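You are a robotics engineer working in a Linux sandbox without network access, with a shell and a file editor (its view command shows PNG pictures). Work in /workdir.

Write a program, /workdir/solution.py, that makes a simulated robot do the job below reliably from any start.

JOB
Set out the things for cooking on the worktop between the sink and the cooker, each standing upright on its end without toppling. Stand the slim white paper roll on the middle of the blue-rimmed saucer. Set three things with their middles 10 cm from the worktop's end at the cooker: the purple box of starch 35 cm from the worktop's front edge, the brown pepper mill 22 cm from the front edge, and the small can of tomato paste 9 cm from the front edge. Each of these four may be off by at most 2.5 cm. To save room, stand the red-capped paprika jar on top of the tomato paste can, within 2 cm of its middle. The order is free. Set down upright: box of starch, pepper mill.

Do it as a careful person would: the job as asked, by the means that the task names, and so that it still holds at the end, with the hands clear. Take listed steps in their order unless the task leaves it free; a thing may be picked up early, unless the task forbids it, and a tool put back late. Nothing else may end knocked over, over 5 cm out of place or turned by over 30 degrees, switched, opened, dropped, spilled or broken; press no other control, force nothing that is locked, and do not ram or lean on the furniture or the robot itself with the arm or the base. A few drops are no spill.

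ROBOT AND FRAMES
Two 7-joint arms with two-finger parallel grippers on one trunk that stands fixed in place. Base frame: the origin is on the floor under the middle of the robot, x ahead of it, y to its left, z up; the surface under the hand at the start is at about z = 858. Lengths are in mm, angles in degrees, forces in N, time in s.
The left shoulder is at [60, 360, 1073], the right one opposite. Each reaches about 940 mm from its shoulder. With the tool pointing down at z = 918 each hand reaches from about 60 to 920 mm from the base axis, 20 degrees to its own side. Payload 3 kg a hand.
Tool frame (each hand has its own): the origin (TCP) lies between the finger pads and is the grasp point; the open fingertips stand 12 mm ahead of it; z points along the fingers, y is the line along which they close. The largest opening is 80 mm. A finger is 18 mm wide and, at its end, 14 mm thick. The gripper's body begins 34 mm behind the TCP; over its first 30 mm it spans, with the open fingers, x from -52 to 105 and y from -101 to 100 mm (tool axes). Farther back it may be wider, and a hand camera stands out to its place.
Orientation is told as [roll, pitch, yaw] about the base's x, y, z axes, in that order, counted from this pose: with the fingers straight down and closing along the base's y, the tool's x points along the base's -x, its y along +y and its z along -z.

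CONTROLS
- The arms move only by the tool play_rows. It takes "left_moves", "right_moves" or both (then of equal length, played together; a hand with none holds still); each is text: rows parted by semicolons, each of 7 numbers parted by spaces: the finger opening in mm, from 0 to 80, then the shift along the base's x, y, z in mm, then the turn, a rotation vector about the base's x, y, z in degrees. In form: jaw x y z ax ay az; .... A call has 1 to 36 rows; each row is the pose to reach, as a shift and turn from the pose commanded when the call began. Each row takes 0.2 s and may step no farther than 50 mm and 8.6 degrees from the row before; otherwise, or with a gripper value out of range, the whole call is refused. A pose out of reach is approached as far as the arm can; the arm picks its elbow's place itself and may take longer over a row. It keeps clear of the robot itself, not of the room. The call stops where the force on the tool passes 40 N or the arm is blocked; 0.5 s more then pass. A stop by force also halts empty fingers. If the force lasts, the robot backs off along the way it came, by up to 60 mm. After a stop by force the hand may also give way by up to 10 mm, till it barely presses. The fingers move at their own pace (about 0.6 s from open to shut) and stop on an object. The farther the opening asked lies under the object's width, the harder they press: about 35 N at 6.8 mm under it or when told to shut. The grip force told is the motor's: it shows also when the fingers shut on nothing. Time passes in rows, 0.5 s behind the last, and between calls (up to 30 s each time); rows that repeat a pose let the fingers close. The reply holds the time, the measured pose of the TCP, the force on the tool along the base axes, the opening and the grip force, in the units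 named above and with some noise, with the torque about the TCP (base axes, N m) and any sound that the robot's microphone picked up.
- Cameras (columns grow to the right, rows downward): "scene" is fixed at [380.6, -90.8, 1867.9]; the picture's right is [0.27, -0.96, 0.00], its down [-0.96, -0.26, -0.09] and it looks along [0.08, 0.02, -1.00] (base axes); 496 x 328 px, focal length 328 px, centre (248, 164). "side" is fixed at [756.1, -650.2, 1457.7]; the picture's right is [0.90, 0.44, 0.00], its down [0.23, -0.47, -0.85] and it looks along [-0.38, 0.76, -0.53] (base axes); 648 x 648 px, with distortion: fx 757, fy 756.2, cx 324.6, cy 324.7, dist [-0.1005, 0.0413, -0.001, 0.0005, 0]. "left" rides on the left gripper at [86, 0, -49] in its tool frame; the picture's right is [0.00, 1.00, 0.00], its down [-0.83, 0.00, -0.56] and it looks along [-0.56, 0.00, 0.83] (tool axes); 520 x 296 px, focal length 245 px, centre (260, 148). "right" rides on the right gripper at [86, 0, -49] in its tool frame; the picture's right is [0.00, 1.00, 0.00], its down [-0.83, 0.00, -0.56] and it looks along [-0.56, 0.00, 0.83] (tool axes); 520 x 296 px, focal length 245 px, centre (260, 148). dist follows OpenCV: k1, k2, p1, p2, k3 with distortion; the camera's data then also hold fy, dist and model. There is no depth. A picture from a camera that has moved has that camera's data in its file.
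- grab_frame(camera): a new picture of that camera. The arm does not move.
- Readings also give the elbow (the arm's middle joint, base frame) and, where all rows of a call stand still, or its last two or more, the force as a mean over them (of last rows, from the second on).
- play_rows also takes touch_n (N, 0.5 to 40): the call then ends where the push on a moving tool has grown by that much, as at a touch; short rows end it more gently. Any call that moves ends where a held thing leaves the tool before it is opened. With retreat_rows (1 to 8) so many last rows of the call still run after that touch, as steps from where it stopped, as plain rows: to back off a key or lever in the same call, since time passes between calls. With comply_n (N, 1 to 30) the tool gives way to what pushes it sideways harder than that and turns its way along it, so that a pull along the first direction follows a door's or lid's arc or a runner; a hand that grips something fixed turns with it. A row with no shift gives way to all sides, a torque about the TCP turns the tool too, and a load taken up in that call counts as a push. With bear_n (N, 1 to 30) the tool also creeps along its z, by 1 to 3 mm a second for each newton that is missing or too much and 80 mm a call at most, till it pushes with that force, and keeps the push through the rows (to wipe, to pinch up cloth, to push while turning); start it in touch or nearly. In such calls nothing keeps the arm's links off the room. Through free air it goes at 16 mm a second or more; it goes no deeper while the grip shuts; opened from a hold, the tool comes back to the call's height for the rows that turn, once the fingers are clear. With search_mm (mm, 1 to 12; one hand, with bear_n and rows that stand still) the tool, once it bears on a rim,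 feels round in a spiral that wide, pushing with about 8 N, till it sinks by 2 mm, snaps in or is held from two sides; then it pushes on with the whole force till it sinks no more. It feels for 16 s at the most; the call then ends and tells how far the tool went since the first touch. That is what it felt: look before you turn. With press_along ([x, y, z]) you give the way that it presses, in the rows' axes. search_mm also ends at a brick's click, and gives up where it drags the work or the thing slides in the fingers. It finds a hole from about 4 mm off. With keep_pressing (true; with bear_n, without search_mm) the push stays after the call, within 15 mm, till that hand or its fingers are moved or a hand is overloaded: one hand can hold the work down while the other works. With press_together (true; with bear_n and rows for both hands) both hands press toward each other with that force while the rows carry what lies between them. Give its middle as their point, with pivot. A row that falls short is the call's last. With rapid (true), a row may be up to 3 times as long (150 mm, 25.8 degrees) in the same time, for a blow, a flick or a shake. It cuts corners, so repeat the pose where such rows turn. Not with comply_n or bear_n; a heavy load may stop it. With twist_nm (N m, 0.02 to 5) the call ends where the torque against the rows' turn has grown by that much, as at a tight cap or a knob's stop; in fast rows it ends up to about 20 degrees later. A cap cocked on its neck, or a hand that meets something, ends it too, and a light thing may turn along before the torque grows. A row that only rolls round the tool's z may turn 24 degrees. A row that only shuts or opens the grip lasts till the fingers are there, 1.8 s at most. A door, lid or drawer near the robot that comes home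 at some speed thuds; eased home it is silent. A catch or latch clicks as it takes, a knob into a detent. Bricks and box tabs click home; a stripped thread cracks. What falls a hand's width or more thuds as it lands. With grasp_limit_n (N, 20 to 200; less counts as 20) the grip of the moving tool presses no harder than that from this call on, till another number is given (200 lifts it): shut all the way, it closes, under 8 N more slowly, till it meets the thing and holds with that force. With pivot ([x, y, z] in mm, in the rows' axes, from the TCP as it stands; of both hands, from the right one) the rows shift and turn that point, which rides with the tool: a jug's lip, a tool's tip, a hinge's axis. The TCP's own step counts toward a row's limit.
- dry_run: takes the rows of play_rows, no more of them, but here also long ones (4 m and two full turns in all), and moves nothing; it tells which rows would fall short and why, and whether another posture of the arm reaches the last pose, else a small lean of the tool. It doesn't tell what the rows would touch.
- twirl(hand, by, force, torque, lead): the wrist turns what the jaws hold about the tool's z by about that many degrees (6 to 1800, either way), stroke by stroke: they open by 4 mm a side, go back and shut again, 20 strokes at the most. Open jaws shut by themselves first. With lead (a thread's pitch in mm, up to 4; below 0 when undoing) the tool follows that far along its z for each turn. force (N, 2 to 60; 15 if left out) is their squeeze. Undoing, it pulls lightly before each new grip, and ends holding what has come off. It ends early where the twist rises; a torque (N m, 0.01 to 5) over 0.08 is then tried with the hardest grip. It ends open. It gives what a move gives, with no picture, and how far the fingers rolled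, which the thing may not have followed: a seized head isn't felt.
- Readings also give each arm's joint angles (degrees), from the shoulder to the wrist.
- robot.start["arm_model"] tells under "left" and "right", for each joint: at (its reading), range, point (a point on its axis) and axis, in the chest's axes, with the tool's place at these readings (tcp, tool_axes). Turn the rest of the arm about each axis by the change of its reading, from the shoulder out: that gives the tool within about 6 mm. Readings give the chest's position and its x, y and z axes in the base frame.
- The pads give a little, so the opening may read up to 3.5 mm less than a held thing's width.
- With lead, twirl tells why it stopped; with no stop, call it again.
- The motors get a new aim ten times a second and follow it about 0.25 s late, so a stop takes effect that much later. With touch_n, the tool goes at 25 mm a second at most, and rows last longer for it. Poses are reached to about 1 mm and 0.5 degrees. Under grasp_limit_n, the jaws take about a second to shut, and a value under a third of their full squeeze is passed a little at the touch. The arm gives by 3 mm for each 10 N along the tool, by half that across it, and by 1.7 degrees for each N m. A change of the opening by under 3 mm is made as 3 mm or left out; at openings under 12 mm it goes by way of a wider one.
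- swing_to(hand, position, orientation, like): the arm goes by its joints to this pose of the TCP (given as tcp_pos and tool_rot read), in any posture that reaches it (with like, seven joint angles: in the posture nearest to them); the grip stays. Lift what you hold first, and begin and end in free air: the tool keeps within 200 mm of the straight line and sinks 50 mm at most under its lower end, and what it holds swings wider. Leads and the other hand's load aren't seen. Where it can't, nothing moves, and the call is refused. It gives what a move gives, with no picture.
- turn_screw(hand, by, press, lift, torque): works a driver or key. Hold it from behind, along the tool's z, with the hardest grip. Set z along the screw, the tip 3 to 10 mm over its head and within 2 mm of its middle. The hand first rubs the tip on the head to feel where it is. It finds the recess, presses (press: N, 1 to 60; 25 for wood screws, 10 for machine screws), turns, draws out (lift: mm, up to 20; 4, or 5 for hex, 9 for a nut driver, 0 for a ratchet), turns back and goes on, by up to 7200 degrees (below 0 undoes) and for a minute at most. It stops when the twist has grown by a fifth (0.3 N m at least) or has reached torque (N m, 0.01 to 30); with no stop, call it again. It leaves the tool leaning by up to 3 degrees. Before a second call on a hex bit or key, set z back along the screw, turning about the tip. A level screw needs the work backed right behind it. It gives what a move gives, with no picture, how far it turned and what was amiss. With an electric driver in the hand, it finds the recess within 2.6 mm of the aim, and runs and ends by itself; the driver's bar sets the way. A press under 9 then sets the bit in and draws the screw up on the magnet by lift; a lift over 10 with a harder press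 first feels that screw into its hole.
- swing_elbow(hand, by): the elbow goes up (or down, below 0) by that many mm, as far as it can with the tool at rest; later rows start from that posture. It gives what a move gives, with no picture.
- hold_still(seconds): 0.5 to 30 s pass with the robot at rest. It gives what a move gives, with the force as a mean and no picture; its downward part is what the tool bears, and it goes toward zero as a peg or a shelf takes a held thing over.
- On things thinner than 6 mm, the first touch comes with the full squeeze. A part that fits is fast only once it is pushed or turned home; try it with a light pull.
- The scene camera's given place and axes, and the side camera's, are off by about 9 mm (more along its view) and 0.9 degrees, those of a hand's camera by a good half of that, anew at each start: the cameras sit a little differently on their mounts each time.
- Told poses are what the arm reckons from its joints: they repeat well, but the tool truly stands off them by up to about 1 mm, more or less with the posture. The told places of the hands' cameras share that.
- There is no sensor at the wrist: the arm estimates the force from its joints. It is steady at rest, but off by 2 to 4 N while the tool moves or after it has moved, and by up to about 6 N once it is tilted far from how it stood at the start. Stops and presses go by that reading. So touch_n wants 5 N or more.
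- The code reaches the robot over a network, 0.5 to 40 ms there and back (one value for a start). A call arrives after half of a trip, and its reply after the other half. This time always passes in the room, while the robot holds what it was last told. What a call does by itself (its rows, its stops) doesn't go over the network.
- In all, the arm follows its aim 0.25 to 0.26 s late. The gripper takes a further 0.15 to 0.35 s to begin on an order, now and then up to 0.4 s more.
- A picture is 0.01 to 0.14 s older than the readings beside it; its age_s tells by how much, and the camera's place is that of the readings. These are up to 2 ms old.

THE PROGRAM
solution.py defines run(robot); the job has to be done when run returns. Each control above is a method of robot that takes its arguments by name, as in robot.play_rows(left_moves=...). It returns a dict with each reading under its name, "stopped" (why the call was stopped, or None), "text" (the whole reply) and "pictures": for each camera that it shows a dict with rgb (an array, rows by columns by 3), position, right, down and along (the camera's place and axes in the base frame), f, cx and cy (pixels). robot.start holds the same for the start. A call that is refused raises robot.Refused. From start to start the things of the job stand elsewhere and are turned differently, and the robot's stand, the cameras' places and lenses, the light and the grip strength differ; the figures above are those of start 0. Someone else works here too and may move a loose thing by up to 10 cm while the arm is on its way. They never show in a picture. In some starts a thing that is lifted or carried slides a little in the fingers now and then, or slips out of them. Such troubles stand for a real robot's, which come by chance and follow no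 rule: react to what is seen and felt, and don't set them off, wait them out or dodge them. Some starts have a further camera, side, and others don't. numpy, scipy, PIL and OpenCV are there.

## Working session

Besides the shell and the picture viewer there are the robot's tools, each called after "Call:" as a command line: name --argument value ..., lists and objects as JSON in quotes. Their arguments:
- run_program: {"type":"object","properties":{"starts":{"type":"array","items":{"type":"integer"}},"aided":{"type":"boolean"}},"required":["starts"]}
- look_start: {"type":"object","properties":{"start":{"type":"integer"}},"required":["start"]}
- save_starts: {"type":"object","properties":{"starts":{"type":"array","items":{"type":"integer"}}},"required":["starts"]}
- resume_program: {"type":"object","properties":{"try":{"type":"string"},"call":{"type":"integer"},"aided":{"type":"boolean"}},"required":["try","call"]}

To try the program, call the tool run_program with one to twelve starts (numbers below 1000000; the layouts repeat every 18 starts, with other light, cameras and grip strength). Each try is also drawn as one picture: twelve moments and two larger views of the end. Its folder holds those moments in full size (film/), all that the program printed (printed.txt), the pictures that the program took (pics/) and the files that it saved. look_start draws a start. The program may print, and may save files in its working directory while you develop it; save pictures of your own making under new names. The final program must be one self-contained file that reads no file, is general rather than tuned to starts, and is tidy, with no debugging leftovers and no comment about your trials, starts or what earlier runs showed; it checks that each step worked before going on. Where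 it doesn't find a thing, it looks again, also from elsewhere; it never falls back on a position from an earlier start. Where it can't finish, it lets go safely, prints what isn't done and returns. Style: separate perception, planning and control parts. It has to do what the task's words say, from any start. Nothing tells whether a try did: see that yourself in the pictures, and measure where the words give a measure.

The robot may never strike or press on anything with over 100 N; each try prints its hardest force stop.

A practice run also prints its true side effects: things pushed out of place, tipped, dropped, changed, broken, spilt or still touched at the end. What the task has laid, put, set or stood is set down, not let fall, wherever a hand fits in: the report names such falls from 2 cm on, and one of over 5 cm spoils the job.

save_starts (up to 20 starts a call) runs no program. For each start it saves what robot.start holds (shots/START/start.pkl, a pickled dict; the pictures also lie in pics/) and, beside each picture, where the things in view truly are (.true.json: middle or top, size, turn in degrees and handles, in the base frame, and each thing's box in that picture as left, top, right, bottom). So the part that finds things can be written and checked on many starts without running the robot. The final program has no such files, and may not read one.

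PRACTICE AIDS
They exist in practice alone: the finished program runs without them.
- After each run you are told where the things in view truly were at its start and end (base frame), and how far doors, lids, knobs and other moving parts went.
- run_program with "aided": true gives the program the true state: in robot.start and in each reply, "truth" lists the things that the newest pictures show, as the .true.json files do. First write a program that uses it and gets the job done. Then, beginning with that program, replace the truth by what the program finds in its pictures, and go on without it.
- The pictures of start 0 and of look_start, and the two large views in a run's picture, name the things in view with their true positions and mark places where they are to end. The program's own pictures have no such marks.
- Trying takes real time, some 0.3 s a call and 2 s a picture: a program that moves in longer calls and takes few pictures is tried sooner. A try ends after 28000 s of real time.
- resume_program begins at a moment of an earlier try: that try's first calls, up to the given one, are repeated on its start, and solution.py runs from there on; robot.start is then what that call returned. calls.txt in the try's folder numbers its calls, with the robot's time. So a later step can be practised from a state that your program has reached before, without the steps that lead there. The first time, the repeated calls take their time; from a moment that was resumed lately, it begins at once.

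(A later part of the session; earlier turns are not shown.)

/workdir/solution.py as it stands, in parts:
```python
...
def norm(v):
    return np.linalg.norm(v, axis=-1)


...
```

Call:
run_program --starts '[398,399,400,401,403,404,405,406,407,408]' --aided false

```text
start 398: the program ran to its end; ended at 309 s after 255 calls; force stops 0; side effects: none; picture: runs/013_start398/film.png
truly, at the start (base frame, mm): paper towel roll middle [777.0, -33.0, 975.0], turned -113.0 degrees; saucer middle [527.0, 130.0, 879.0], turned 173.0 degrees; box of starch middle [680.0, 90.0, 933.0], turned 180.0 degrees; sink worktop top [600.0, -20.0, 868.0], turned -180.0 degrees; pepper mill middle [638.0, 303.0, 958.0], turned 49.0 degrees; tin middle [557.0, -74.0, 903.0], turned 40.0 degrees; spice jar middle [682.0, -26.0, 915.0], turned 34.0 degrees; burner cap middle [513.0, -413.0, 876.0], turned -90.0 degrees; pan grate middle [633.0, -413.0, 874.0], turned -90.0 degrees; gas cooker timer middle [352.0, -348.0, 762.0], turned to 0.0 degrees (shut 0.0, open 240.0); dish rag middle [821.0, 196.0, 880.0], its own corners [[839.0, 199.0, 870.0], [913.0, 102.0, 869.0], [717.0, 111.0, 901.0], [753.0, 288.0, 870.0]], 51% lying open; burner cap middle [753.0, -413.0, 876.0], turned -90.0 degrees; oven mitt middle [947.0, 184.0, 1237.0], turned 34.0 degrees; gas cooker oven knob middle [352.0, -423.0, 762.0], turned to 0.0 degrees (shut 0.0, open 270.0)
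truly, at the end (base frame, mm): paper towel roll middle [527.0, 127.0, 983.0], turned -113.0 degrees; saucer middle [527.0, 130.0, 879.0], turned 173.0 degrees; box of starch middle [739.0, -170.0, 933.0], turned -150.0 degrees; sink worktop top [600.0, -20.0, 868.0], turned -180.0 degrees; pepper mill middle [607.0, -169.0, 958.0], turned 49.0 degrees; tin middle [479.0, -170.0, 903.0], turned 40.0 degrees; spice jar middle [479.0, -170.0, 985.0], turned 19.0 degrees; burner cap middle [513.0, -413.0, 876.0], turned -90.0 degrees
truly, parts that move: gas cooker timer turns from 0 (shut) to 240 (open) degrees: 0 at the start, 0 to 0 on the way, 0 at the end; gas cooker oven knob turns from 0 (shut) to 270 (open) degrees: 0 at the start, 0 to 0 on the way, 0 at the end; gas cooker ignition button slides from 0 (shut) to 3 (open) mm: -0 at the start, -0 to -0 on the way, -0 at the end; cutlery chest top drawer slides from 0 (shut) to 366 (open) mm: 0 at the start, 0 to 0 on the way, 0 at the end; gas cooker front left knob turns from 0 (shut) to 160 (open) degrees: 0 at the start, 0 to 0 on the way, 0 at the end; gas cooker back left knob turns from 0 (shut) to 160 (open) degrees: 0 at the start, 0 to 0 on the way, 0 at the end; cold tap turns from 0 (shut) to 120 (open) degrees: 0 at the start, 0 to 0 on the way, 0 at the end; mixer tap spout turns from -60 (shut) to 60 (open) degrees: 0 at the start, 0 to 0 on the way, 0 at the end
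All five things stand at their places.

start 399: the program ran to its end; ended at 374 s after 327 calls; force stops 0; side effects: none; picture: runs/013_start399/film.png
truly, at the start (base frame, mm): paper towel roll middle [675.0, -160.0, 975.0], turned 168.0 degrees; saucer middle [386.0, 156.0, 879.0], turned 108.0 degrees; box of starch middle [580.0, 90.0, 933.0], turned 180.0 degrees; sink worktop top [500.0, -20.0, 868.0], turned 180.0 degrees; pepper mill middle [563.0, 246.0, 958.0], turned -64.0 degrees; tin middle [581.0, -57.0, 903.0], turned 106.0 degrees; spice jar middle [333.0, 15.0, 915.0], turned -36.0 degrees; dish rag middle [722.0, 196.0, 880.0], its own corners [[739.0, 198.0, 870.0], [813.0, 102.0, 869.0], [617.0, 110.0, 901.0], [653.0, 288.0, 870.0]], 51% lying open; burner cap middle [413.0, -413.0, 876.0], turned -90.0 degrees; pan grate middle [533.0, -413.0, 874.0], turned -90.0 degrees; mixer tap spout middle [757.0, 510.0, 1052.0], turned to 0.0 degrees (shut -60.0, open 60.0); burner cap middle [653.0, -413.0, 876.0], turned -90.0 degrees; cold tap middle [799.0, 446.0, 936.0], turned to 0.0 degrees (shut 0.0, open 120.0)
truly, at the end (base frame, mm): paper towel roll middle [385.0, 157.0, 983.0], turned -177.0 degrees; saucer middle [386.0, 156.0, 879.0], turned 108.0 degrees; box of starch middle [637.0, -170.0, 933.0], turned -180.0 degrees; sink worktop top [500.0, -20.0, 868.0], turned 180.0 degrees; pepper mill middle [507.0, -169.0, 958.0], turned -75.0 degrees; tin middle [380.0, -171.0, 903.0], turned 125.0 degrees; spice jar middle [380.0, -171.0, 985.0], turned -36.0 degrees; burner cap middle [413.0, -413.0, 876.0], turned -90.0 degrees; pan grate middle [533.0, -413.0, 874.0], turned -90.0 degrees
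truly, parts that move: mixer tap spout turns from -60 (shut) to 60 (open) degrees: 0 at the start, 0 to 0 on the way, 0 at the end; cold tap turns from 0 (shut) to 120 (open) degrees: 0 at the start, 0 to 0 on the way, 0 at the end; cutlery chest top drawer slides from 0 (shut) to 366 (open) mm: 0 at the start, 0 to 0 on the way, 0 at the end; gas cooker ignition button slides from 0 (shut) to 3 (open) mm: -0 at the start, -0 to -0 on the way, -0 at the end; gas cooker timer turns from 0 (shut) to 240 (open) degrees: 0 at the start, 0 to 0 on the way, 0 at the end; gas cooker oven knob turns from 0 (shut) to 270 (open) degrees: 0 at the start, 0 to 0 on the way, 0 at the end; gas cooker hob cover turns from 0 (shut) to 92 (open) degrees: 91 at the start, 91 to 91 on the way, 91 at the end; hot tap turns from 0 (shut) to 120 (open) degrees: -0 at the start, -0 to -0 on the way, -0 at the end
Setback with the pepper mill: stopped in row 5 (left hand): the held thing left the tool.
Setback with the paprika jar: something is not where it was.
All five things stand at their places.

start 400: the program ran to its end; ended at 375 s after 308 calls; force stops 0; side effects: none; picture: runs/013_start400/film.png
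truly, at the start (base frame, mm): paper towel roll middle [756.0, 65.0, 975.0], turned 134.0 degrees; saucer middle [498.0, 240.0, 879.0], turned -137.0 degrees; box of starch middle [680.0, 140.0, 933.0], turned 180.0 degrees; sink worktop top [600.0, 30.0, 868.0], turned 180.0 degrees; pepper mill middle [665.0, 349.0, 958.0], turned 117.0 degrees; tin middle [436.0, 32.0, 903.0], turned -59.0 degrees; spice jar middle [642.0, 20.0, 915.0], turned -34.0 degrees; burner cap middle [513.0, -363.0, 876.0], turned -90.0 degrees; pan grate middle [633.0, -363.0, 874.0], turned -90.0 degrees; colander middle [924.0, 411.0, 1177.0], turned 176.0 degrees; oven mitt middle [947.0, 234.0, 1237.0], turned 34.0 degrees; burner cap middle [753.0, -363.0, 876.0], turned -90.0 degrees; mixer tap spout middle [857.0, 560.0, 1052.0], turned to 0.0 degrees (shut -60.0, open 60.0); turner middle [949.0, 150.0, 1204.0], turned 0.0 degrees; masher middle [949.0, -145.0, 1216.0], turned 0.0 degrees; gas cooker ignition button middle [365.0, -293.0, 813.0], slid to -0.0 (shut 0.0, open 3.0)
truly, at the end (base frame, mm): paper towel roll middle [498.0, 238.0, 983.0], turned 135.0 degrees; saucer middle [498.0, 240.0, 879.0], turned -137.0 degrees; box of starch middle [741.0, -114.0, 933.0], turned 180.0 degrees; sink worktop top [600.0, 30.0, 868.0], turned 180.0 degrees; pepper mill middle [613.0, -121.0, 958.0], turned 102.0 degrees; tin middle [481.0, -121.0, 903.0], turned -59.0 degrees; spice jar middle [483.0, -121.0, 985.0], turned -20.0 degrees; burner cap middle [513.0, -363.0, 876.0], turned -90.0 degrees; pan grate middle [633.0, -363.0, 874.0], turned -90.0 degrees
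truly, parts that move: mixer tap spout turns from -60 (shut) to 60 (open) degrees: 0 at the start, 0 to 0 on the way, 0 at the end; gas cooker ignition button slides from 0 (shut) to 3 (open) mm: -0 at the start, -0 to -0 on the way, -0 at the end; gas cooker oven light button slides from 0 (shut) to 3 (open) mm: -0 at the start, -0 to -0 on the way, -0 at the end; gas cooker hob cover turns from 0 (shut) to 92 (open) degrees: 91 at the start, 91 to 91 on the way, 91 at the end; gas cooker timer turns from 0 (shut) to 240 (open) degrees: 0 at the start, 0 to 0 on the way, 0 at the end; gas cooker oven knob turns from 0 (shut) to 270 (open) degrees: 0 at the start, 0 to 0 on the way, 0 at the end; gas cooker front left knob turns from 0 (shut) to 160 (open) degrees: 0 at the start, 0 to 0 on the way, 0 at the end; cutlery chest top drawer slides from 0 (shut) to 366 (open) mm: 0 at the start, 0 to 0 on the way, 0 at the end
Setback with the box of starch: stopped in row 8 (right hand): the held thing left the tool.
All five things stand at their places.

start 401: the program ran to its end; ended at 295 s after 255 calls; force stops 0; side effects: none; picture: runs/013_start401/film.png
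truly, at the start (base frame, mm): paper towel roll middle [723.0, -215.0, 975.0], turned 20.0 degrees; saucer middle [518.0, 197.0, 879.0], turned -21.0 degrees; box of starch middle [680.0, 90.0, 933.0], turned 180.0 degrees; sink worktop top [600.0, -20.0, 868.0], turned 180.0 degrees; pepper mill middle [673.0, 281.0, 958.0], turned -173.0 degrees; tin middle [448.0, 12.0, 903.0], turned -119.0 degrees; spice jar middle [597.0, 11.0, 915.0], turned 122.0 degrees; pan grate middle [633.0, -413.0, 874.0], turned -90.0 degrees; burner cap middle [513.0, -413.0, 876.0], turned -90.0 degrees; burner cap middle [753.0, -413.0, 876.0], turned -90.0 degrees; oven mitt middle [947.0, 184.0, 1237.0], turned 34.0 degrees; colander middle [924.0, 361.0, 1177.0], turned 176.0 degrees; dish rag middle [822.0, 196.0, 880.0], its own corners [[839.0, 198.0, 870.0], [913.0, 101.0, 869.0], [717.0, 110.0, 901.0], [753.0, 288.0, 870.0]], 51% lying open; gas cooker hob cover middle [923.0, -533.0, 1168.0], turned to 91.0 degrees (shut 0.0, open 92.0); kettle lid middle [753.0, -653.0, 1037.0], turned 80.0 degrees; mixer tap spout middle [857.0, 510.0, 1052.0], turned to 0.0 degrees (shut -60.0, open 60.0)
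truly, at the end (base frame, mm): paper towel roll middle [520.0, 195.0, 983.0], turned 21.0 degrees; saucer middle [518.0, 197.0, 879.0], turned -21.0 degrees; box of starch middle [740.0, -167.0, 933.0], turned -135.0 degrees; sink worktop top [600.0, -20.0, 868.0], turned 180.0 degrees; pepper mill middle [611.0, -169.0, 958.0], turned -170.0 degrees; tin middle [482.0, -171.0, 903.0], turned -119.0 degrees; spice jar middle [482.0, -170.0, 985.0], turned 122.0 degrees; burner cap middle [513.0, -413.0, 876.0], turned -90.0 degrees; pan grate middle [633.0, -413.0, 874.0], turned -90.0 degrees
truly, parts that move: gas cooker hob cover turns from 0 (shut) to 92 (open) degrees: 91 at the start, 91 to 91 on the way, 91 at the end; mixer tap spout turns from -60 (shut) to 60 (open) degrees: 0 at the start, 0 to 0 on the way, 0 at the end; gas cooker ignition button slides from 0 (shut) to 3 (open) mm: -0 at the start, -0 to -0 on the way, -0 at the end; gas cooker timer turns from 0 (shut) to 240 (open) degrees: 0 at the start, 0 to 0 on the way, 0 at the end; cutlery chest top drawer slides from 0 (shut) to 366 (open) mm: 0 at the start, 0 to 0 on the way, 0 at the end; gas cooker oven knob turns from 0 (shut) to 270 (open) degrees: 0 at the start, 0 to 0 on the way, 0 at the end; gas cooker front left knob turns from 0 (shut) to 160 (open) degrees: 0 at the start, 0 to 0 on the way, 0 at the end; gas cooker back left knob turns from 0 (shut) to 160 (open) degrees: 0 at the start, 0 to 0 on the way, 0 at the end
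All five things stand at their places.

start 403: the program ran to its end; ended at 355 s after 300 calls; force stops 0; side effects: none; picture: runs/013_start403/film.png
truly, at the start (base frame, mm): paper towel roll middle [677.0, -106.0, 975.0], turned 53.0 degrees; saucer middle [535.0, 177.0, 879.0], turned -1.0 degrees; box of starch middle [680.0, 90.0, 933.0], turned 180.0 degrees; sink worktop top [600.0, -20.0, 868.0], turned 180.0 degrees; pepper mill middle [659.0, 206.0, 958.0], turned -59.0 degrees; tin middle [447.0, -20.0, 903.0], turned -136.0 degrees; spice jar middle [630.0, -3.0, 915.0], turned -143.0 degrees; pan grate middle [633.0, -413.0, 874.0], turned -90.0 degrees; burner cap middle [513.0, -413.0, 876.0], turned -90.0 degrees; burner cap middle [753.0, -413.0, 876.0], turned -90.0 degrees; masher middle [949.0, -195.0, 1216.0], turned 0.0 degrees; gas cooker hob cover middle [923.0, -533.0, 1168.0], turned to 91.0 degrees (shut 0.0, open 92.0); kettle lid middle [753.0, -653.0, 1037.0], turned 80.0 degrees; skimmer middle [949.0, -100.0, 1206.0], turned 180.0 degrees; kettle middle [756.0, -635.0, 1009.0], turned 80.0 degrees; gas cooker ignition button middle [365.0, -343.0, 813.0], slid to -0.0 (shut 0.0, open 3.0)
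truly, at the end (base frame, mm): paper towel roll middle [535.0, 173.0, 983.0], turned 53.0 degrees; saucer middle [535.0, 177.0, 879.0], turned -1.0 degrees; box of starch middle [741.0, -168.0, 933.0], turned -135.0 degrees; sink worktop top [600.0, -20.0, 868.0], turned 180.0 degrees; pepper mill middle [610.0, -170.0, 958.0], turned -59.0 degrees; tin middle [481.0, -172.0, 903.0], turned -138.0 degrees; spice jar middle [482.0, -171.0, 985.0], turned -144.0 degrees; burner cap middle [513.0, -413.0, 876.0], turned -90.0 degrees; pan grate middle [633.0, -413.0, 874.0], turned -90.0 degrees
truly, parts that move: gas cooker hob cover turns from 0 (shut) to 92 (open) degrees: 91 at the start, 91 to 91 on the way, 91 at the end; gas cooker ignition button slides from 0 (shut) to 3 (open) mm: -0 at the start, -0 to -0 on the way, -0 at the end; gas cooker timer turns from 0 (shut) to 240 (open) degrees: 0 at the start, 0 to 0 on the way, 0 at the end; cutlery chest top drawer slides from 0 (shut) to 366 (open) mm: 0 at the start, 0 to 0 on the way, 0 at the end; mixer tap spout turns from -60 (shut) to 60 (open) degrees: 0 at the start, 0 to 0 on the way, 0 at the end; cold tap turns from 0 (shut) to 120 (open) degrees: 0 at the start, 0 to 0 on the way, 0 at the end; gas cooker oven knob turns from 0 (shut) to 270 (open) degrees: 0 at the start, 0 to 0 on the way, 0 at the end; gas cooker front left knob turns from 0 (shut) to 160 (open) degrees: 0 at the start, 0 to 0 on the way, 0 at the end
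Setback with the tomato paste can: something is not where it was.
All five things stand at their places.

start 404: the program ran to its end; ended at 297 s after 261 calls; force stops 0; side effects: none; picture: runs/013_start404/film.png
truly, at the start (base frame, mm): paper towel roll middle [680.0, -41.0, 975.0], turned 147.0 degrees; saucer middle [440.0, 136.0, 879.0], turned -22.0 degrees; box of starch middle [630.0, 90.0, 933.0], turned 180.0 degrees; sink worktop top [550.0, -20.0, 868.0], turned -180.0 degrees; pepper mill middle [607.0, 265.0, 958.0], turned -2.0 degrees; tin middle [432.0, -43.0, 903.0], turned -2.0 degrees; spice jar middle [601.0, -90.0, 915.0], turned -99.0 degrees; oven mitt middle [897.0, 184.0, 1237.0], turned 34.0 degrees; colander middle [874.0, 362.0, 1177.0], turned 176.0 degrees; turner middle [899.0, 100.0, 1204.0], turned 0.0 degrees; burner cap middle [463.0, -413.0, 876.0], turned -90.0 degrees; dish rag middle [771.0, 196.0, 880.0], its own corners [[789.0, 199.0, 870.0], [863.0, 102.0, 869.0], [667.0, 111.0, 901.0], [703.0, 288.0, 870.0]], 51% lying open; pan grate middle [583.0, -413.0, 874.0], turned -90.0 degrees; ladle middle [904.0, -5.0, 1210.0], turned 180.0 degrees; mixer tap spout middle [807.0, 510.0, 1052.0], turned to 0.0 degrees (shut -60.0, open 60.0); gas cooker ignition button middle [315.0, -343.0, 813.0], slid to -0.0 (shut 0.0, open 3.0)
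truly, at the end (base frame, mm): paper towel roll middle [440.0, 137.0, 983.0], turned 147.0 degrees; saucer middle [440.0, 136.0, 879.0], turned -22.0 degrees; box of starch middle [689.0, -168.0, 933.0], turned -180.0 degrees; sink worktop top [550.0, -20.0, 868.0], turned -180.0 degrees; pepper mill middle [561.0, -171.0, 958.0], turned -17.0 degrees; tin middle [430.0, -170.0, 903.0], turned -2.0 degrees; spice jar middle [430.0, -168.0, 985.0], turned -84.0 degrees; burner cap middle [463.0, -413.0, 876.0], turned -90.0 degrees; pan grate middle [583.0, -413.0, 874.0], turned -90.0 degrees
truly, parts that move: mixer tap spout turns from -60 (shut) to 60 (open) degrees: 0 at the start, 0 to 0 on the way, 0 at the end; gas cooker ignition button slides from 0 (shut) to 3 (open) mm: -0 at the start, -0 to -0 on the way, -0 at the end; gas cooker oven light button slides from 0 (shut) to 3 (open) mm: -0 at the start, -0 to -0 on the way, -0 at the end; gas cooker timer turns from 0 (shut) to 240 (open) degrees: 0 at the start, 0 to 0 on the way, 0 at the end; cutlery chest top drawer slides from 0 (shut) to 366 (open) mm: 0 at the start, 0 to 0 on the way, 0 at the end; cold tap turns from 0 (shut) to 120 (open) degrees: 0 at the start, 0 to 0 on the way, 0 at the end; gas cooker hob cover turns from 0 (shut) to 92 (open) degrees: 91 at the start, 91 to 91 on the way, 91 at the end; gas cooker oven knob turns from 0 (shut) to 270 (open) degrees: 0 at the start, 0 to 0 on the way, 0 at the end
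All five things stand at their places.

start 405: the program ran to its end; ended at 288 s after 249 calls; force stops 0; side effects: none; picture: runs/013_start405/film.png
truly, at the start (base frame, mm): paper towel roll middle [652.0, -39.0, 975.0], turned 126.0 degrees; saucer middle [495.0, 237.0, 879.0], turned 14.0 degrees; box of starch middle [680.0, 140.0, 933.0], turned 180.0 degrees; sink worktop top [600.0, 30.0, 868.0], turned 180.0 degrees; pepper mill middle [645.0, 267.0, 958.0], turned 1.0 degrees; tin middle [444.0, -45.0, 903.0], turned -177.0 degrees; spice jar middle [602.0, 40.0, 915.0], turned -95.0 degrees; burner cap middle [513.0, -363.0, 876.0], turned -90.0 degrees; pan grate middle [633.0, -363.0, 874.0], turned -90.0 degrees; gas cooker ignition button middle [365.0, -293.0, 813.0], slid to -0.0 (shut 0.0, open 3.0); masher middle [949.0, -145.0, 1216.0], turned 0.0 degrees; dish rag middle [822.0, 246.0, 880.0], its own corners [[839.0, 248.0, 870.0], [913.0, 151.0, 869.0], [717.0, 160.0, 901.0], [753.0, 338.0, 870.0]], 51% lying open
truly, at the end (base frame, mm): paper towel roll middle [495.0, 240.0, 983.0], turned 125.0 degrees; saucer middle [495.0, 237.0, 879.0], turned 14.0 degrees; box of starch middle [738.0, -119.0, 933.0], turned -135.0 degrees; sink worktop top [600.0, 30.0, 868.0], turned 180.0 degrees; pepper mill middle [611.0, -120.0, 958.0], turned 1.0 degrees; tin middle [478.0, -120.0, 903.0], turned -177.0 degrees; spice jar middle [478.0, -122.0, 985.0], turned -94.0 degrees; burner cap middle [513.0, -363.0, 876.0], turned -90.0 degrees; pan grate middle [633.0, -363.0, 874.0], turned -90.0 degrees
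truly, parts that move: gas cooker ignition button slides from 0 (shut) to 3 (open) mm: -0 at the start, -0 to -0 on the way, -0 at the end; gas cooker oven light button slides from 0 (shut) to 3 (open) mm: -0 at the start, -0 to -0 on the way, -0 at the end; gas cooker timer turns from 0 (shut) to 240 (open) degrees: 0 at the start, 0 to 0 on the way, 0 at the end; gas cooker oven knob turns from 0 (shut) to 270 (open) degrees: 0 at the start, 0 to 0 on the way, 0 at the end; cutlery chest top drawer slides from 0 (shut) to 366 (open) mm: 0 at the start, 0 to 0 on the way, 0 at the end; gas cooker front left knob turns from 0 (shut) to 160 (open) degrees: 0 at the start, 0 to 0 on the way, 0 at the end; mixer tap spout turns from -60 (shut) to 60 (open) degrees: 0 at the start, 0 to 0 on the way, 0 at the end; cold tap turns from 0 (shut) to 120 (open) degrees: 0 at the start, 0 to 0 on the way, 0 at the end
All five things stand at their places.

start 406: the program ran to its end; ended at 300 s after 255 calls; force stops 0; side effects: none; picture: runs/013_start406/film.png
truly, at the start (base frame, mm): paper towel roll middle [641.0, -100.0, 975.0], turned 71.0 degrees; saucer middle [403.0, 171.0, 879.0], turned 96.0 degrees; box of starch middle [580.0, 90.0, 933.0], turned 180.0 degrees; sink worktop top [500.0, -20.0, 868.0], turned 180.0 degrees; pepper mill middle [553.0, 273.0, 958.0], turned 116.0 degrees; tin middle [324.0, -95.0, 903.0], turned -166.0 degrees; spice jar middle [426.0, 46.0, 915.0], turned -177.0 degrees; turner middle [849.0, 100.0, 1204.0], turned 0.0 degrees; oven mitt middle [847.0, 184.0, 1237.0], turned 34.0 degrees; dish rag middle [722.0, 196.0, 880.0], its own corners [[739.0, 198.0, 870.0], [813.0, 102.0, 869.0],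 [617.0, 110.0, 901.0], [653.0, 288.0, 870.0]], 51% lying open; ladle middle [854.0, -5.0, 1210.0], turned 180.0 degrees; colander middle [824.0, 361.0, 1177.0], turned 176.0 degrees; burner cap middle [413.0, -413.0, 876.0], turned -90.0 degrees; masher middle [849.0, -195.0, 1216.0], turned 0.0 degrees; pan grate middle [533.0, -413.0, 874.0], turned -90.0 degrees; skimmer middle [849.0, -100.0, 1206.0], turned 180.0 degrees
truly, at the end (base frame, mm): paper towel roll middle [406.0, 169.0, 983.0], turned 87.0 degrees; saucer middle [403.0, 171.0, 879.0], turned 96.0 degrees; box of starch middle [638.0, -170.0, 933.0], turned -180.0 degrees; sink worktop top [500.0, -20.0, 868.0], turned 180.0 degrees; pepper mill middle [507.0, -171.0, 958.0], turned 116.0 degrees; tin middle [378.0, -170.0, 903.0], turned -166.0 degrees; spice jar middle [377.0, -169.0, 985.0], turned 153.0 degrees; burner cap middle [413.0, -413.0, 876.0], turned -90.0 degrees
truly, parts that move: gas cooker ignition button slides from 0 (shut) to 3 (open) mm: -0 at the start, -0 to -0 on the way, -0 at the end; gas cooker oven light button slides from 0 (shut) to 3 (open) mm: -0 at the start, -0 to -0 on the way, -0 at the end; cutlery chest top drawer slides from 0 (shut) to 366 (open) mm: 0 at the start, 0 to 0 on the way, 0 at the end; gas cooker timer turns from 0 (shut) to 240 (open) degrees: 0 at the start, 0 to 0 on the way, 0 at the end; gas cooker oven knob turns from 0 (shut) to 270 (open) degrees: 0 at the start, 0 to 0 on the way, 0 at the end; gas cooker front left knob turns from 0 (shut) to 160 (open) degrees: 0 at the start, 0 to 0 on the way, 0 at the end; cold tap turns from 0 (shut) to 120 (open) degrees: 0 at the start, 0 to 0 on the way, 0 at the end; gas cooker hob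 cover turns from 0 (shut) to 92 (open) degrees: 91 at the start, 91 to 91 on the way, 91 at the end
All five things stand at their places.

start 407: the program ran to its end; ended at 304 s after 260 calls; force stops 0; side effects: none; picture: runs/013_start407/film.png
truly, at the start (base frame, mm): paper towel roll middle [710.0, -168.0, 975.0], turned 72.0 degrees; saucer middle [501.0, 111.0, 879.0], turned 87.0 degrees; box of starch middle [630.0, 90.0, 933.0], turned 180.0 degrees; sink worktop top [550.0, -20.0, 868.0], turned 180.0 degrees; pepper mill middle [623.0, 264.0, 958.0], turned -173.0 degrees; tin middle [374.0, -60.0, 903.0], turned -107.0 degrees; spice jar middle [703.0, 4.0, 915.0], turned -117.0 degrees; oven mitt middle [897.0, 184.0, 1237.0], turned 34.0 degrees; colander middle [874.0, 361.0, 1177.0], turned 176.0 degrees; masher middle [899.0, -195.0, 1216.0], turned 0.0 degrees; turner middle [899.0, 100.0, 1204.0], turned 0.0 degrees; skimmer middle [899.0, -100.0, 1206.0], turned 180.0 degrees; pan grate middle [583.0, -413.0, 874.0], turned -90.0 degrees; mixer tap spout middle [807.0, 510.0, 1052.0], turned to 0.0 degrees (shut -60.0, open 60.0); burner cap middle [463.0, -413.0, 876.0], turned -90.0 degrees; dish rag middle [772.0, 196.0, 880.0], its own corners [[789.0, 198.0, 870.0], [863.0, 102.0, 869.0], [667.0, 110.0, 901.0], [703.0, 288.0, 870.0]], 51% lying open
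truly, at the end (base frame, mm): paper towel roll middle [502.0, 108.0, 982.0], turned 72.0 degrees; saucer middle [501.0, 111.0, 879.0], turned 87.0 degrees; box of starch middle [689.0, -170.0, 933.0], turned 75.0 degrees; sink worktop top [550.0, -20.0, 868.0], turned 180.0 degrees; pepper mill middle [559.0, -170.0, 958.0], turned 175.0 degrees; tin middle [429.0, -172.0, 903.0], turned -107.0 degrees; spice jar middle [429.0, -171.0, 985.0], turned -117.0 degrees; burner cap middle [463.0, -413.0, 876.0], turned -90.0 degrees
truly, parts that move: mixer tap spout turns from -60 (shut) to 60 (open) degrees: 0 at the start, 0 to 0 on the way, 0 at the end; gas cooker ignition button slides from 0 (shut) to 3 (open) mm: -0 at the start, -0 to -0 on the way, -0 at the end; gas cooker oven light button slides from 0 (shut) to 3 (open) mm: -0 at the start, -0 to -0 on the way, -0 at the end; gas cooker timer turns from 0 (shut) to 240 (open) degrees: 0 at the start, 0 to 0 on the way, 0 at the end; gas cooker hob cover turns from 0 (shut) to 92 (open) degrees: 91 at the start, 91 to 91 on the way, 91 at the end; cutlery chest top drawer slides from 0 (shut) to 366 (open) mm: 0 at the start, 0 to 0 on the way, 0 at the end; cold tap turns from 0 (shut) to 120 (open) degrees: 0 at the start, 0 to 0 on the way, 0 at the end; gas cooker oven knob turns from 0 (shut) to 270 (open) degrees: 0 at the start, 0 to 0 on the way, 0 at the end
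All five things stand at their places.

start 408: the program ran to its end; ended at 275 s after 241 calls; force stops 0; side effects: none; picture: runs/013_start408/film.png
truly, at the start (base frame, mm): paper towel roll middle [675.0, -95.0, 975.0], turned -70.0 degrees; saucer middle [485.0, 173.0, 879.0], turned 128.0 degrees; box of starch middle [680.0, 90.0, 933.0], turned 180.0 degrees; sink worktop top [600.0, -20.0, 868.0], turned 180.0 degrees; pepper mill middle [661.0, 245.0, 958.0], turned 113.0 degrees; tin middle [454.0, -3.0, 903.0], turned -15.0 degrees; spice jar middle [582.0, -93.0, 915.0], turned 171.0 degrees; burner cap middle [513.0, -413.0, 876.0], turned -90.0 degrees; dish rag middle [822.0, 196.0, 880.0], its own corners [[839.0, 198.0, 870.0], [913.0, 101.0, 869.0], [717.0, 110.0, 901.0], [753.0, 288.0, 870.0]], 51% lying open; pan grate middle [633.0, -413.0, 874.0], turned -90.0 degrees; gas cooker ignition button middle [365.0, -343.0, 813.0], slid to -0.0 (shut 0.0, open 3.0); mixer tap spout middle [857.0, 510.0, 1052.0], turned to 0.0 degrees (shut -60.0, open 60.0); gas cooker oven light button middle [365.0, -423.0, 813.0], slid to -0.0 (shut 0.0, open 3.0); burner cap middle [753.0, -413.0, 876.0], turned -90.0 degrees; cold tap middle [899.0, 445.0, 936.0], turned to 0.0 degrees (shut 0.0, open 120.0)
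truly, at the end (base frame, mm): paper towel roll middle [486.0, 173.0, 983.0], turned -68.0 degrees; saucer middle [485.0, 173.0, 879.0], turned 128.0 degrees; box of starch middle [739.0, -169.0, 933.0], turned 180.0 degrees; sink worktop top [600.0, -20.0, 868.0], turned 180.0 degrees; pepper mill middle [609.0, -170.0, 958.0], turned 82.0 degrees; tin middle [479.0, -171.0, 903.0], turned -15.0 degrees; spice jar middle [480.0, -170.0, 985.0], turned 171.0 degrees; burner cap middle [513.0, -413.0, 876.0], turned -90.0 degrees; cooker hood fan slider middle [498.0, -373.0, 1705.0], slid to 0.0 (shut 0.0, open 69.0); cooker hood lamp key middle [500.0, -508.0, 1705.0], slid to -0.0 (shut 0.0, open 3.0); pan grate middle [633.0, -413.0, 874.0], turned -90.0 degrees
truly, parts that move: gas cooker ignition button slides from 0 (shut) to 3 (open) mm: -0 at the start, -0 to -0 on the way, -0 at the end; mixer tap spout turns from -60 (shut) to 60 (open) degrees: 0 at the start, 0 to 0 on the way, 0 at the end; gas cooker oven light button slides from 0 (shut) to 3 (open) mm: -0 at the start, -0 to -0 on the way, -0 at the end; cold tap turns from 0 (shut) to 120 (open) degrees: 0 at the start, 0 to 0 on the way, 0 at the end; gas cooker timer turns from 0 (shut) to 240 (open) degrees: 0 at the start, 0 to 0 on the way, 0 at the end; cooker hood fan slider slides from 0 (shut) to 69 (open) mm: 0 at the start, 0 to 0 on the way, 0 at the end; cooker hood lamp key slides from 0 (shut) to 3 (open) mm: -0 at the start, -0 to -0 on the way, -0 at the end; cutlery chest top drawer slides from 0 (shut) to 366 (open) mm: 0 at the start, 0 to 0 on the way, 0 at the end
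All five things stand at their places.
```

```bash
pkill -f "free -m" ; for p in $(ps -eo pid,args | grep "sleep 20" | grep -v grep | awk '{print $1}'); do kill $(ps -o ppid= -p $p) $p; done; cd /workdir; python - <<'E'
import numpy as np
# start: worktop top, roll, saucer, box, mill, can, jar (true end middles, from the run reports)
D={204:[550,-20,449,188,449,187,689,-171,558,-171,429,-171,430,-171],212:[550,30,475,243,477,241,690,-119,559,-122,430,-123,430,-123],
213:[600,-20,489,195,490,197,737,-172,609,-170,474,-169,474,-168],214:[550,-70,455,130,455,132,687,-220,558,-221,427,-219,427,-218],
215:[600,-20,490,148,489,147,741,-169,611,-170,481,-170,482,-170],216:[500,-70,384,132,384,131,638,-223,509,-221,378,-221,380,-221],
217:[600,-20,517,174,517,176,740,-170,609,-169,481,-170,481,-169],222:[550,-20,448,186,449,187,690,-169,559,-170,429,-168,429,-166],
300:[600,-20,487,173,485,173,739,-173,609,-171,480,-171,480,-170],301:[500,-70,373,69,375,70,637,-223,506,-223,378,-221,377,-221],
398:[600,-20,527,127,527,130,739,-170,607,-169,479,-170,479,-170],399:[500,-20,385,157,386,156,637,-170,507,-169,380,-171,380,-171],
400:[600,30,498,238,498,240,741,-114,613,-121,481,-121,483,-121],401:[600,-20,520,195,518,197,740,-167,611,-169,482,-171,482,-170],
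403:[600,-20,535,173,535,177,741,-168,610,-170,481,-172,482,-171],404:[550,-20,440,137,440,136,689,-168,561,-171,430,-170,430,-168],
405:[600,30,495,240,495,237,738,-119,611,-120,478,-120,478,-122],406:[500,-20,406,169,403,171,638,-170,507,-171,378,-170,377,-169],
407:[550,-20,502,108,501,111,689,-170,559,-170,429,-172,429,-171],408:[600,-20,486,173,485,173,739,-169,609,-170,479,-171,480,-170]}
E=[]
for s,v in D.items():
    t,r,sa,b,m,c,j=np.reshape(v,(7,2)); E.append(np.linalg.norm([r-sa,b-t-[140,-150],m-t-[10,-150],c-t-[-120,-150],j-c],axis=1))
print(len(E),'tries; worst roll/box/mill/can/jar mm',np.max(E,0).round(1))
E
cmp solution.py runs/013_start408/solution.py && echo same; grep -n "#" solution.py | grep -iv "====\|----" | cut -c1-130 | head -60
```

```text
20 tries; worst roll/box/mill/can/jar mm [4.  6.1 5.  6.1 2. ]
same
18:# Geometry
113:# Models of the things
210:# What each paint may look like, as colours of COLOURS, and how much it tells of a thing.
251:# Model of the robot
256:PAD_GIVE = 1.2  # by which the opening reads less than the width of a held thing
259:# Balls (x, y, z, radius) in the tool's frame that cover the gripper's body, camera and wrist.
343:# Perception
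346:# Colours as the mean and spread of (log R/G, log B/G, log brightness), all relative to the
347:# worktop in the same picture, which takes out the light and the camera's colour cast.
363:OTHER_COLOUR = 0.25  # density of all colours that are none of these
364:MODEL_ERROR = 1.0  # by which the true outline of a thing may differ from its shape's
717:NOSE_WIDTH = 19  # of the warmer, brighter strip along the worktop's front edge
787:    AREA = (10, 520), (10, 700)  # of the worktop, in its frame, where things are looked for
788:    SUPPORTS = {"roll": ("saucer", 8.0), "jar": ("can", 70.0)}  # stands on what, how high
789:    SHIFT_REACH = 125  # within which someone else may put a thing
790:    NOISE = 8  # by which a thing may seem to move without having moved
795:        self.ghosts = {}  # former poses of things that seem to have moved or gone
951:# Planning
956:# From the worktop's front edge and from its end at the cooker.
960:# The kitchen's fittings, as lower and upper corners in the worktop's frame.
962:    [(280, -20, 585), (700, 1400, 1500)],  # wall cupboard
963:    [(245, -20, 620), (300, 1400, 900)],  # its handles
964:    [(80, -700, 780), (700, 0, 1500)],  # cooker hood
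965:    [(505, -700, 0), (700, 1400, 600)],  # wall and the utensils on it
966:    [(440, 520, 0), (700, 1400, 600)],  # colander and chopping board
967:    [(340, 680, 0), (700, 1400, 300)],  # mixer tap
968:    [(0, 900, 0), (700, 1400, 350)],  # drinking water tap
969:    [(-20, -700, -50), (600, -25, 28)],  # pan grate
970:    [(200, -700, 0), (600, -200, 300)],  # kettle
972:SINK = (270, 780), 240  # middle and radius
974:# Stances of the right hand in the worktop's frame; the left hand's are their mirror images.
1064:        if self.cloth is not None:  # soft: better avoided, but never in the way
1196:    final: bool = True  # to its goal, not just out of the way
1197:    grounded: bool = False  # it has been set down there
1217:    # The gripper's face and the camera, which must stay off the thing that is grasped.
1222:        self.failures = []  # moves that have not worked
1223:        self.waiting = {}  # parked thing: the thing that it has made room for
1224:        self.relayed = set()  # things that were parked to be taken anew
1241:        # Each entry of `aims` is a cost and points to grasp at, the deepest first.
1491:# Control
1498:# The longest shift and turn of a row.
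1621:# The job
1628:    LEG = 160  # of the way between two looks
1629:    FEEL_DEPTH = 28  # how far past its expected height a support is felt for
1630:    # The worktop's corner for a robot that stands squarely before it, and how far off it may be.
1632:    # Stances in the base frame, drawn back from the worktop, from which to look for it.
```

View /workdir/runs/013_start399/film.png

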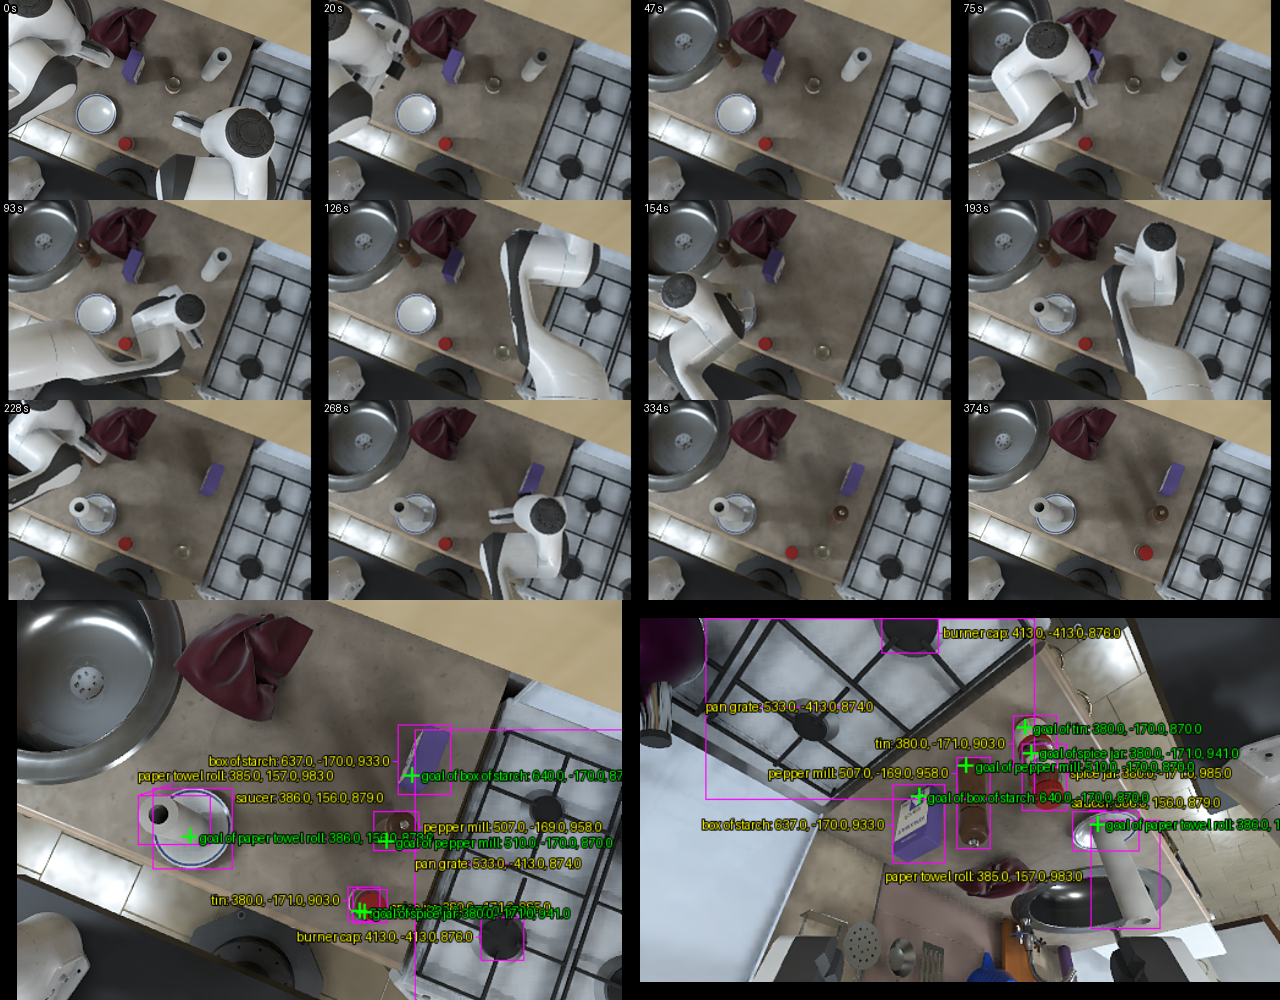

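View /workdir/runs/013_start400/film.png

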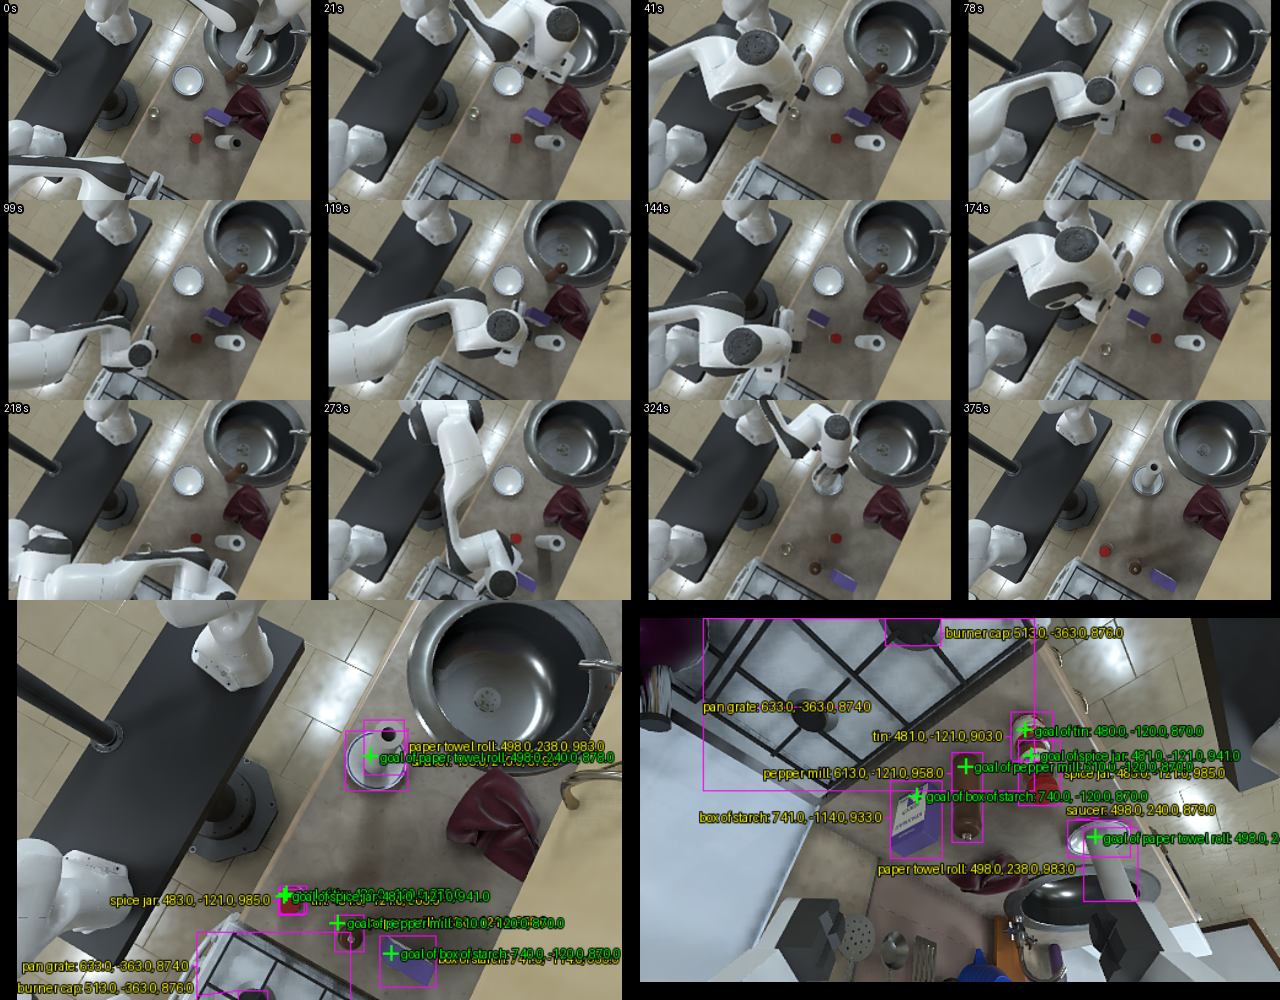

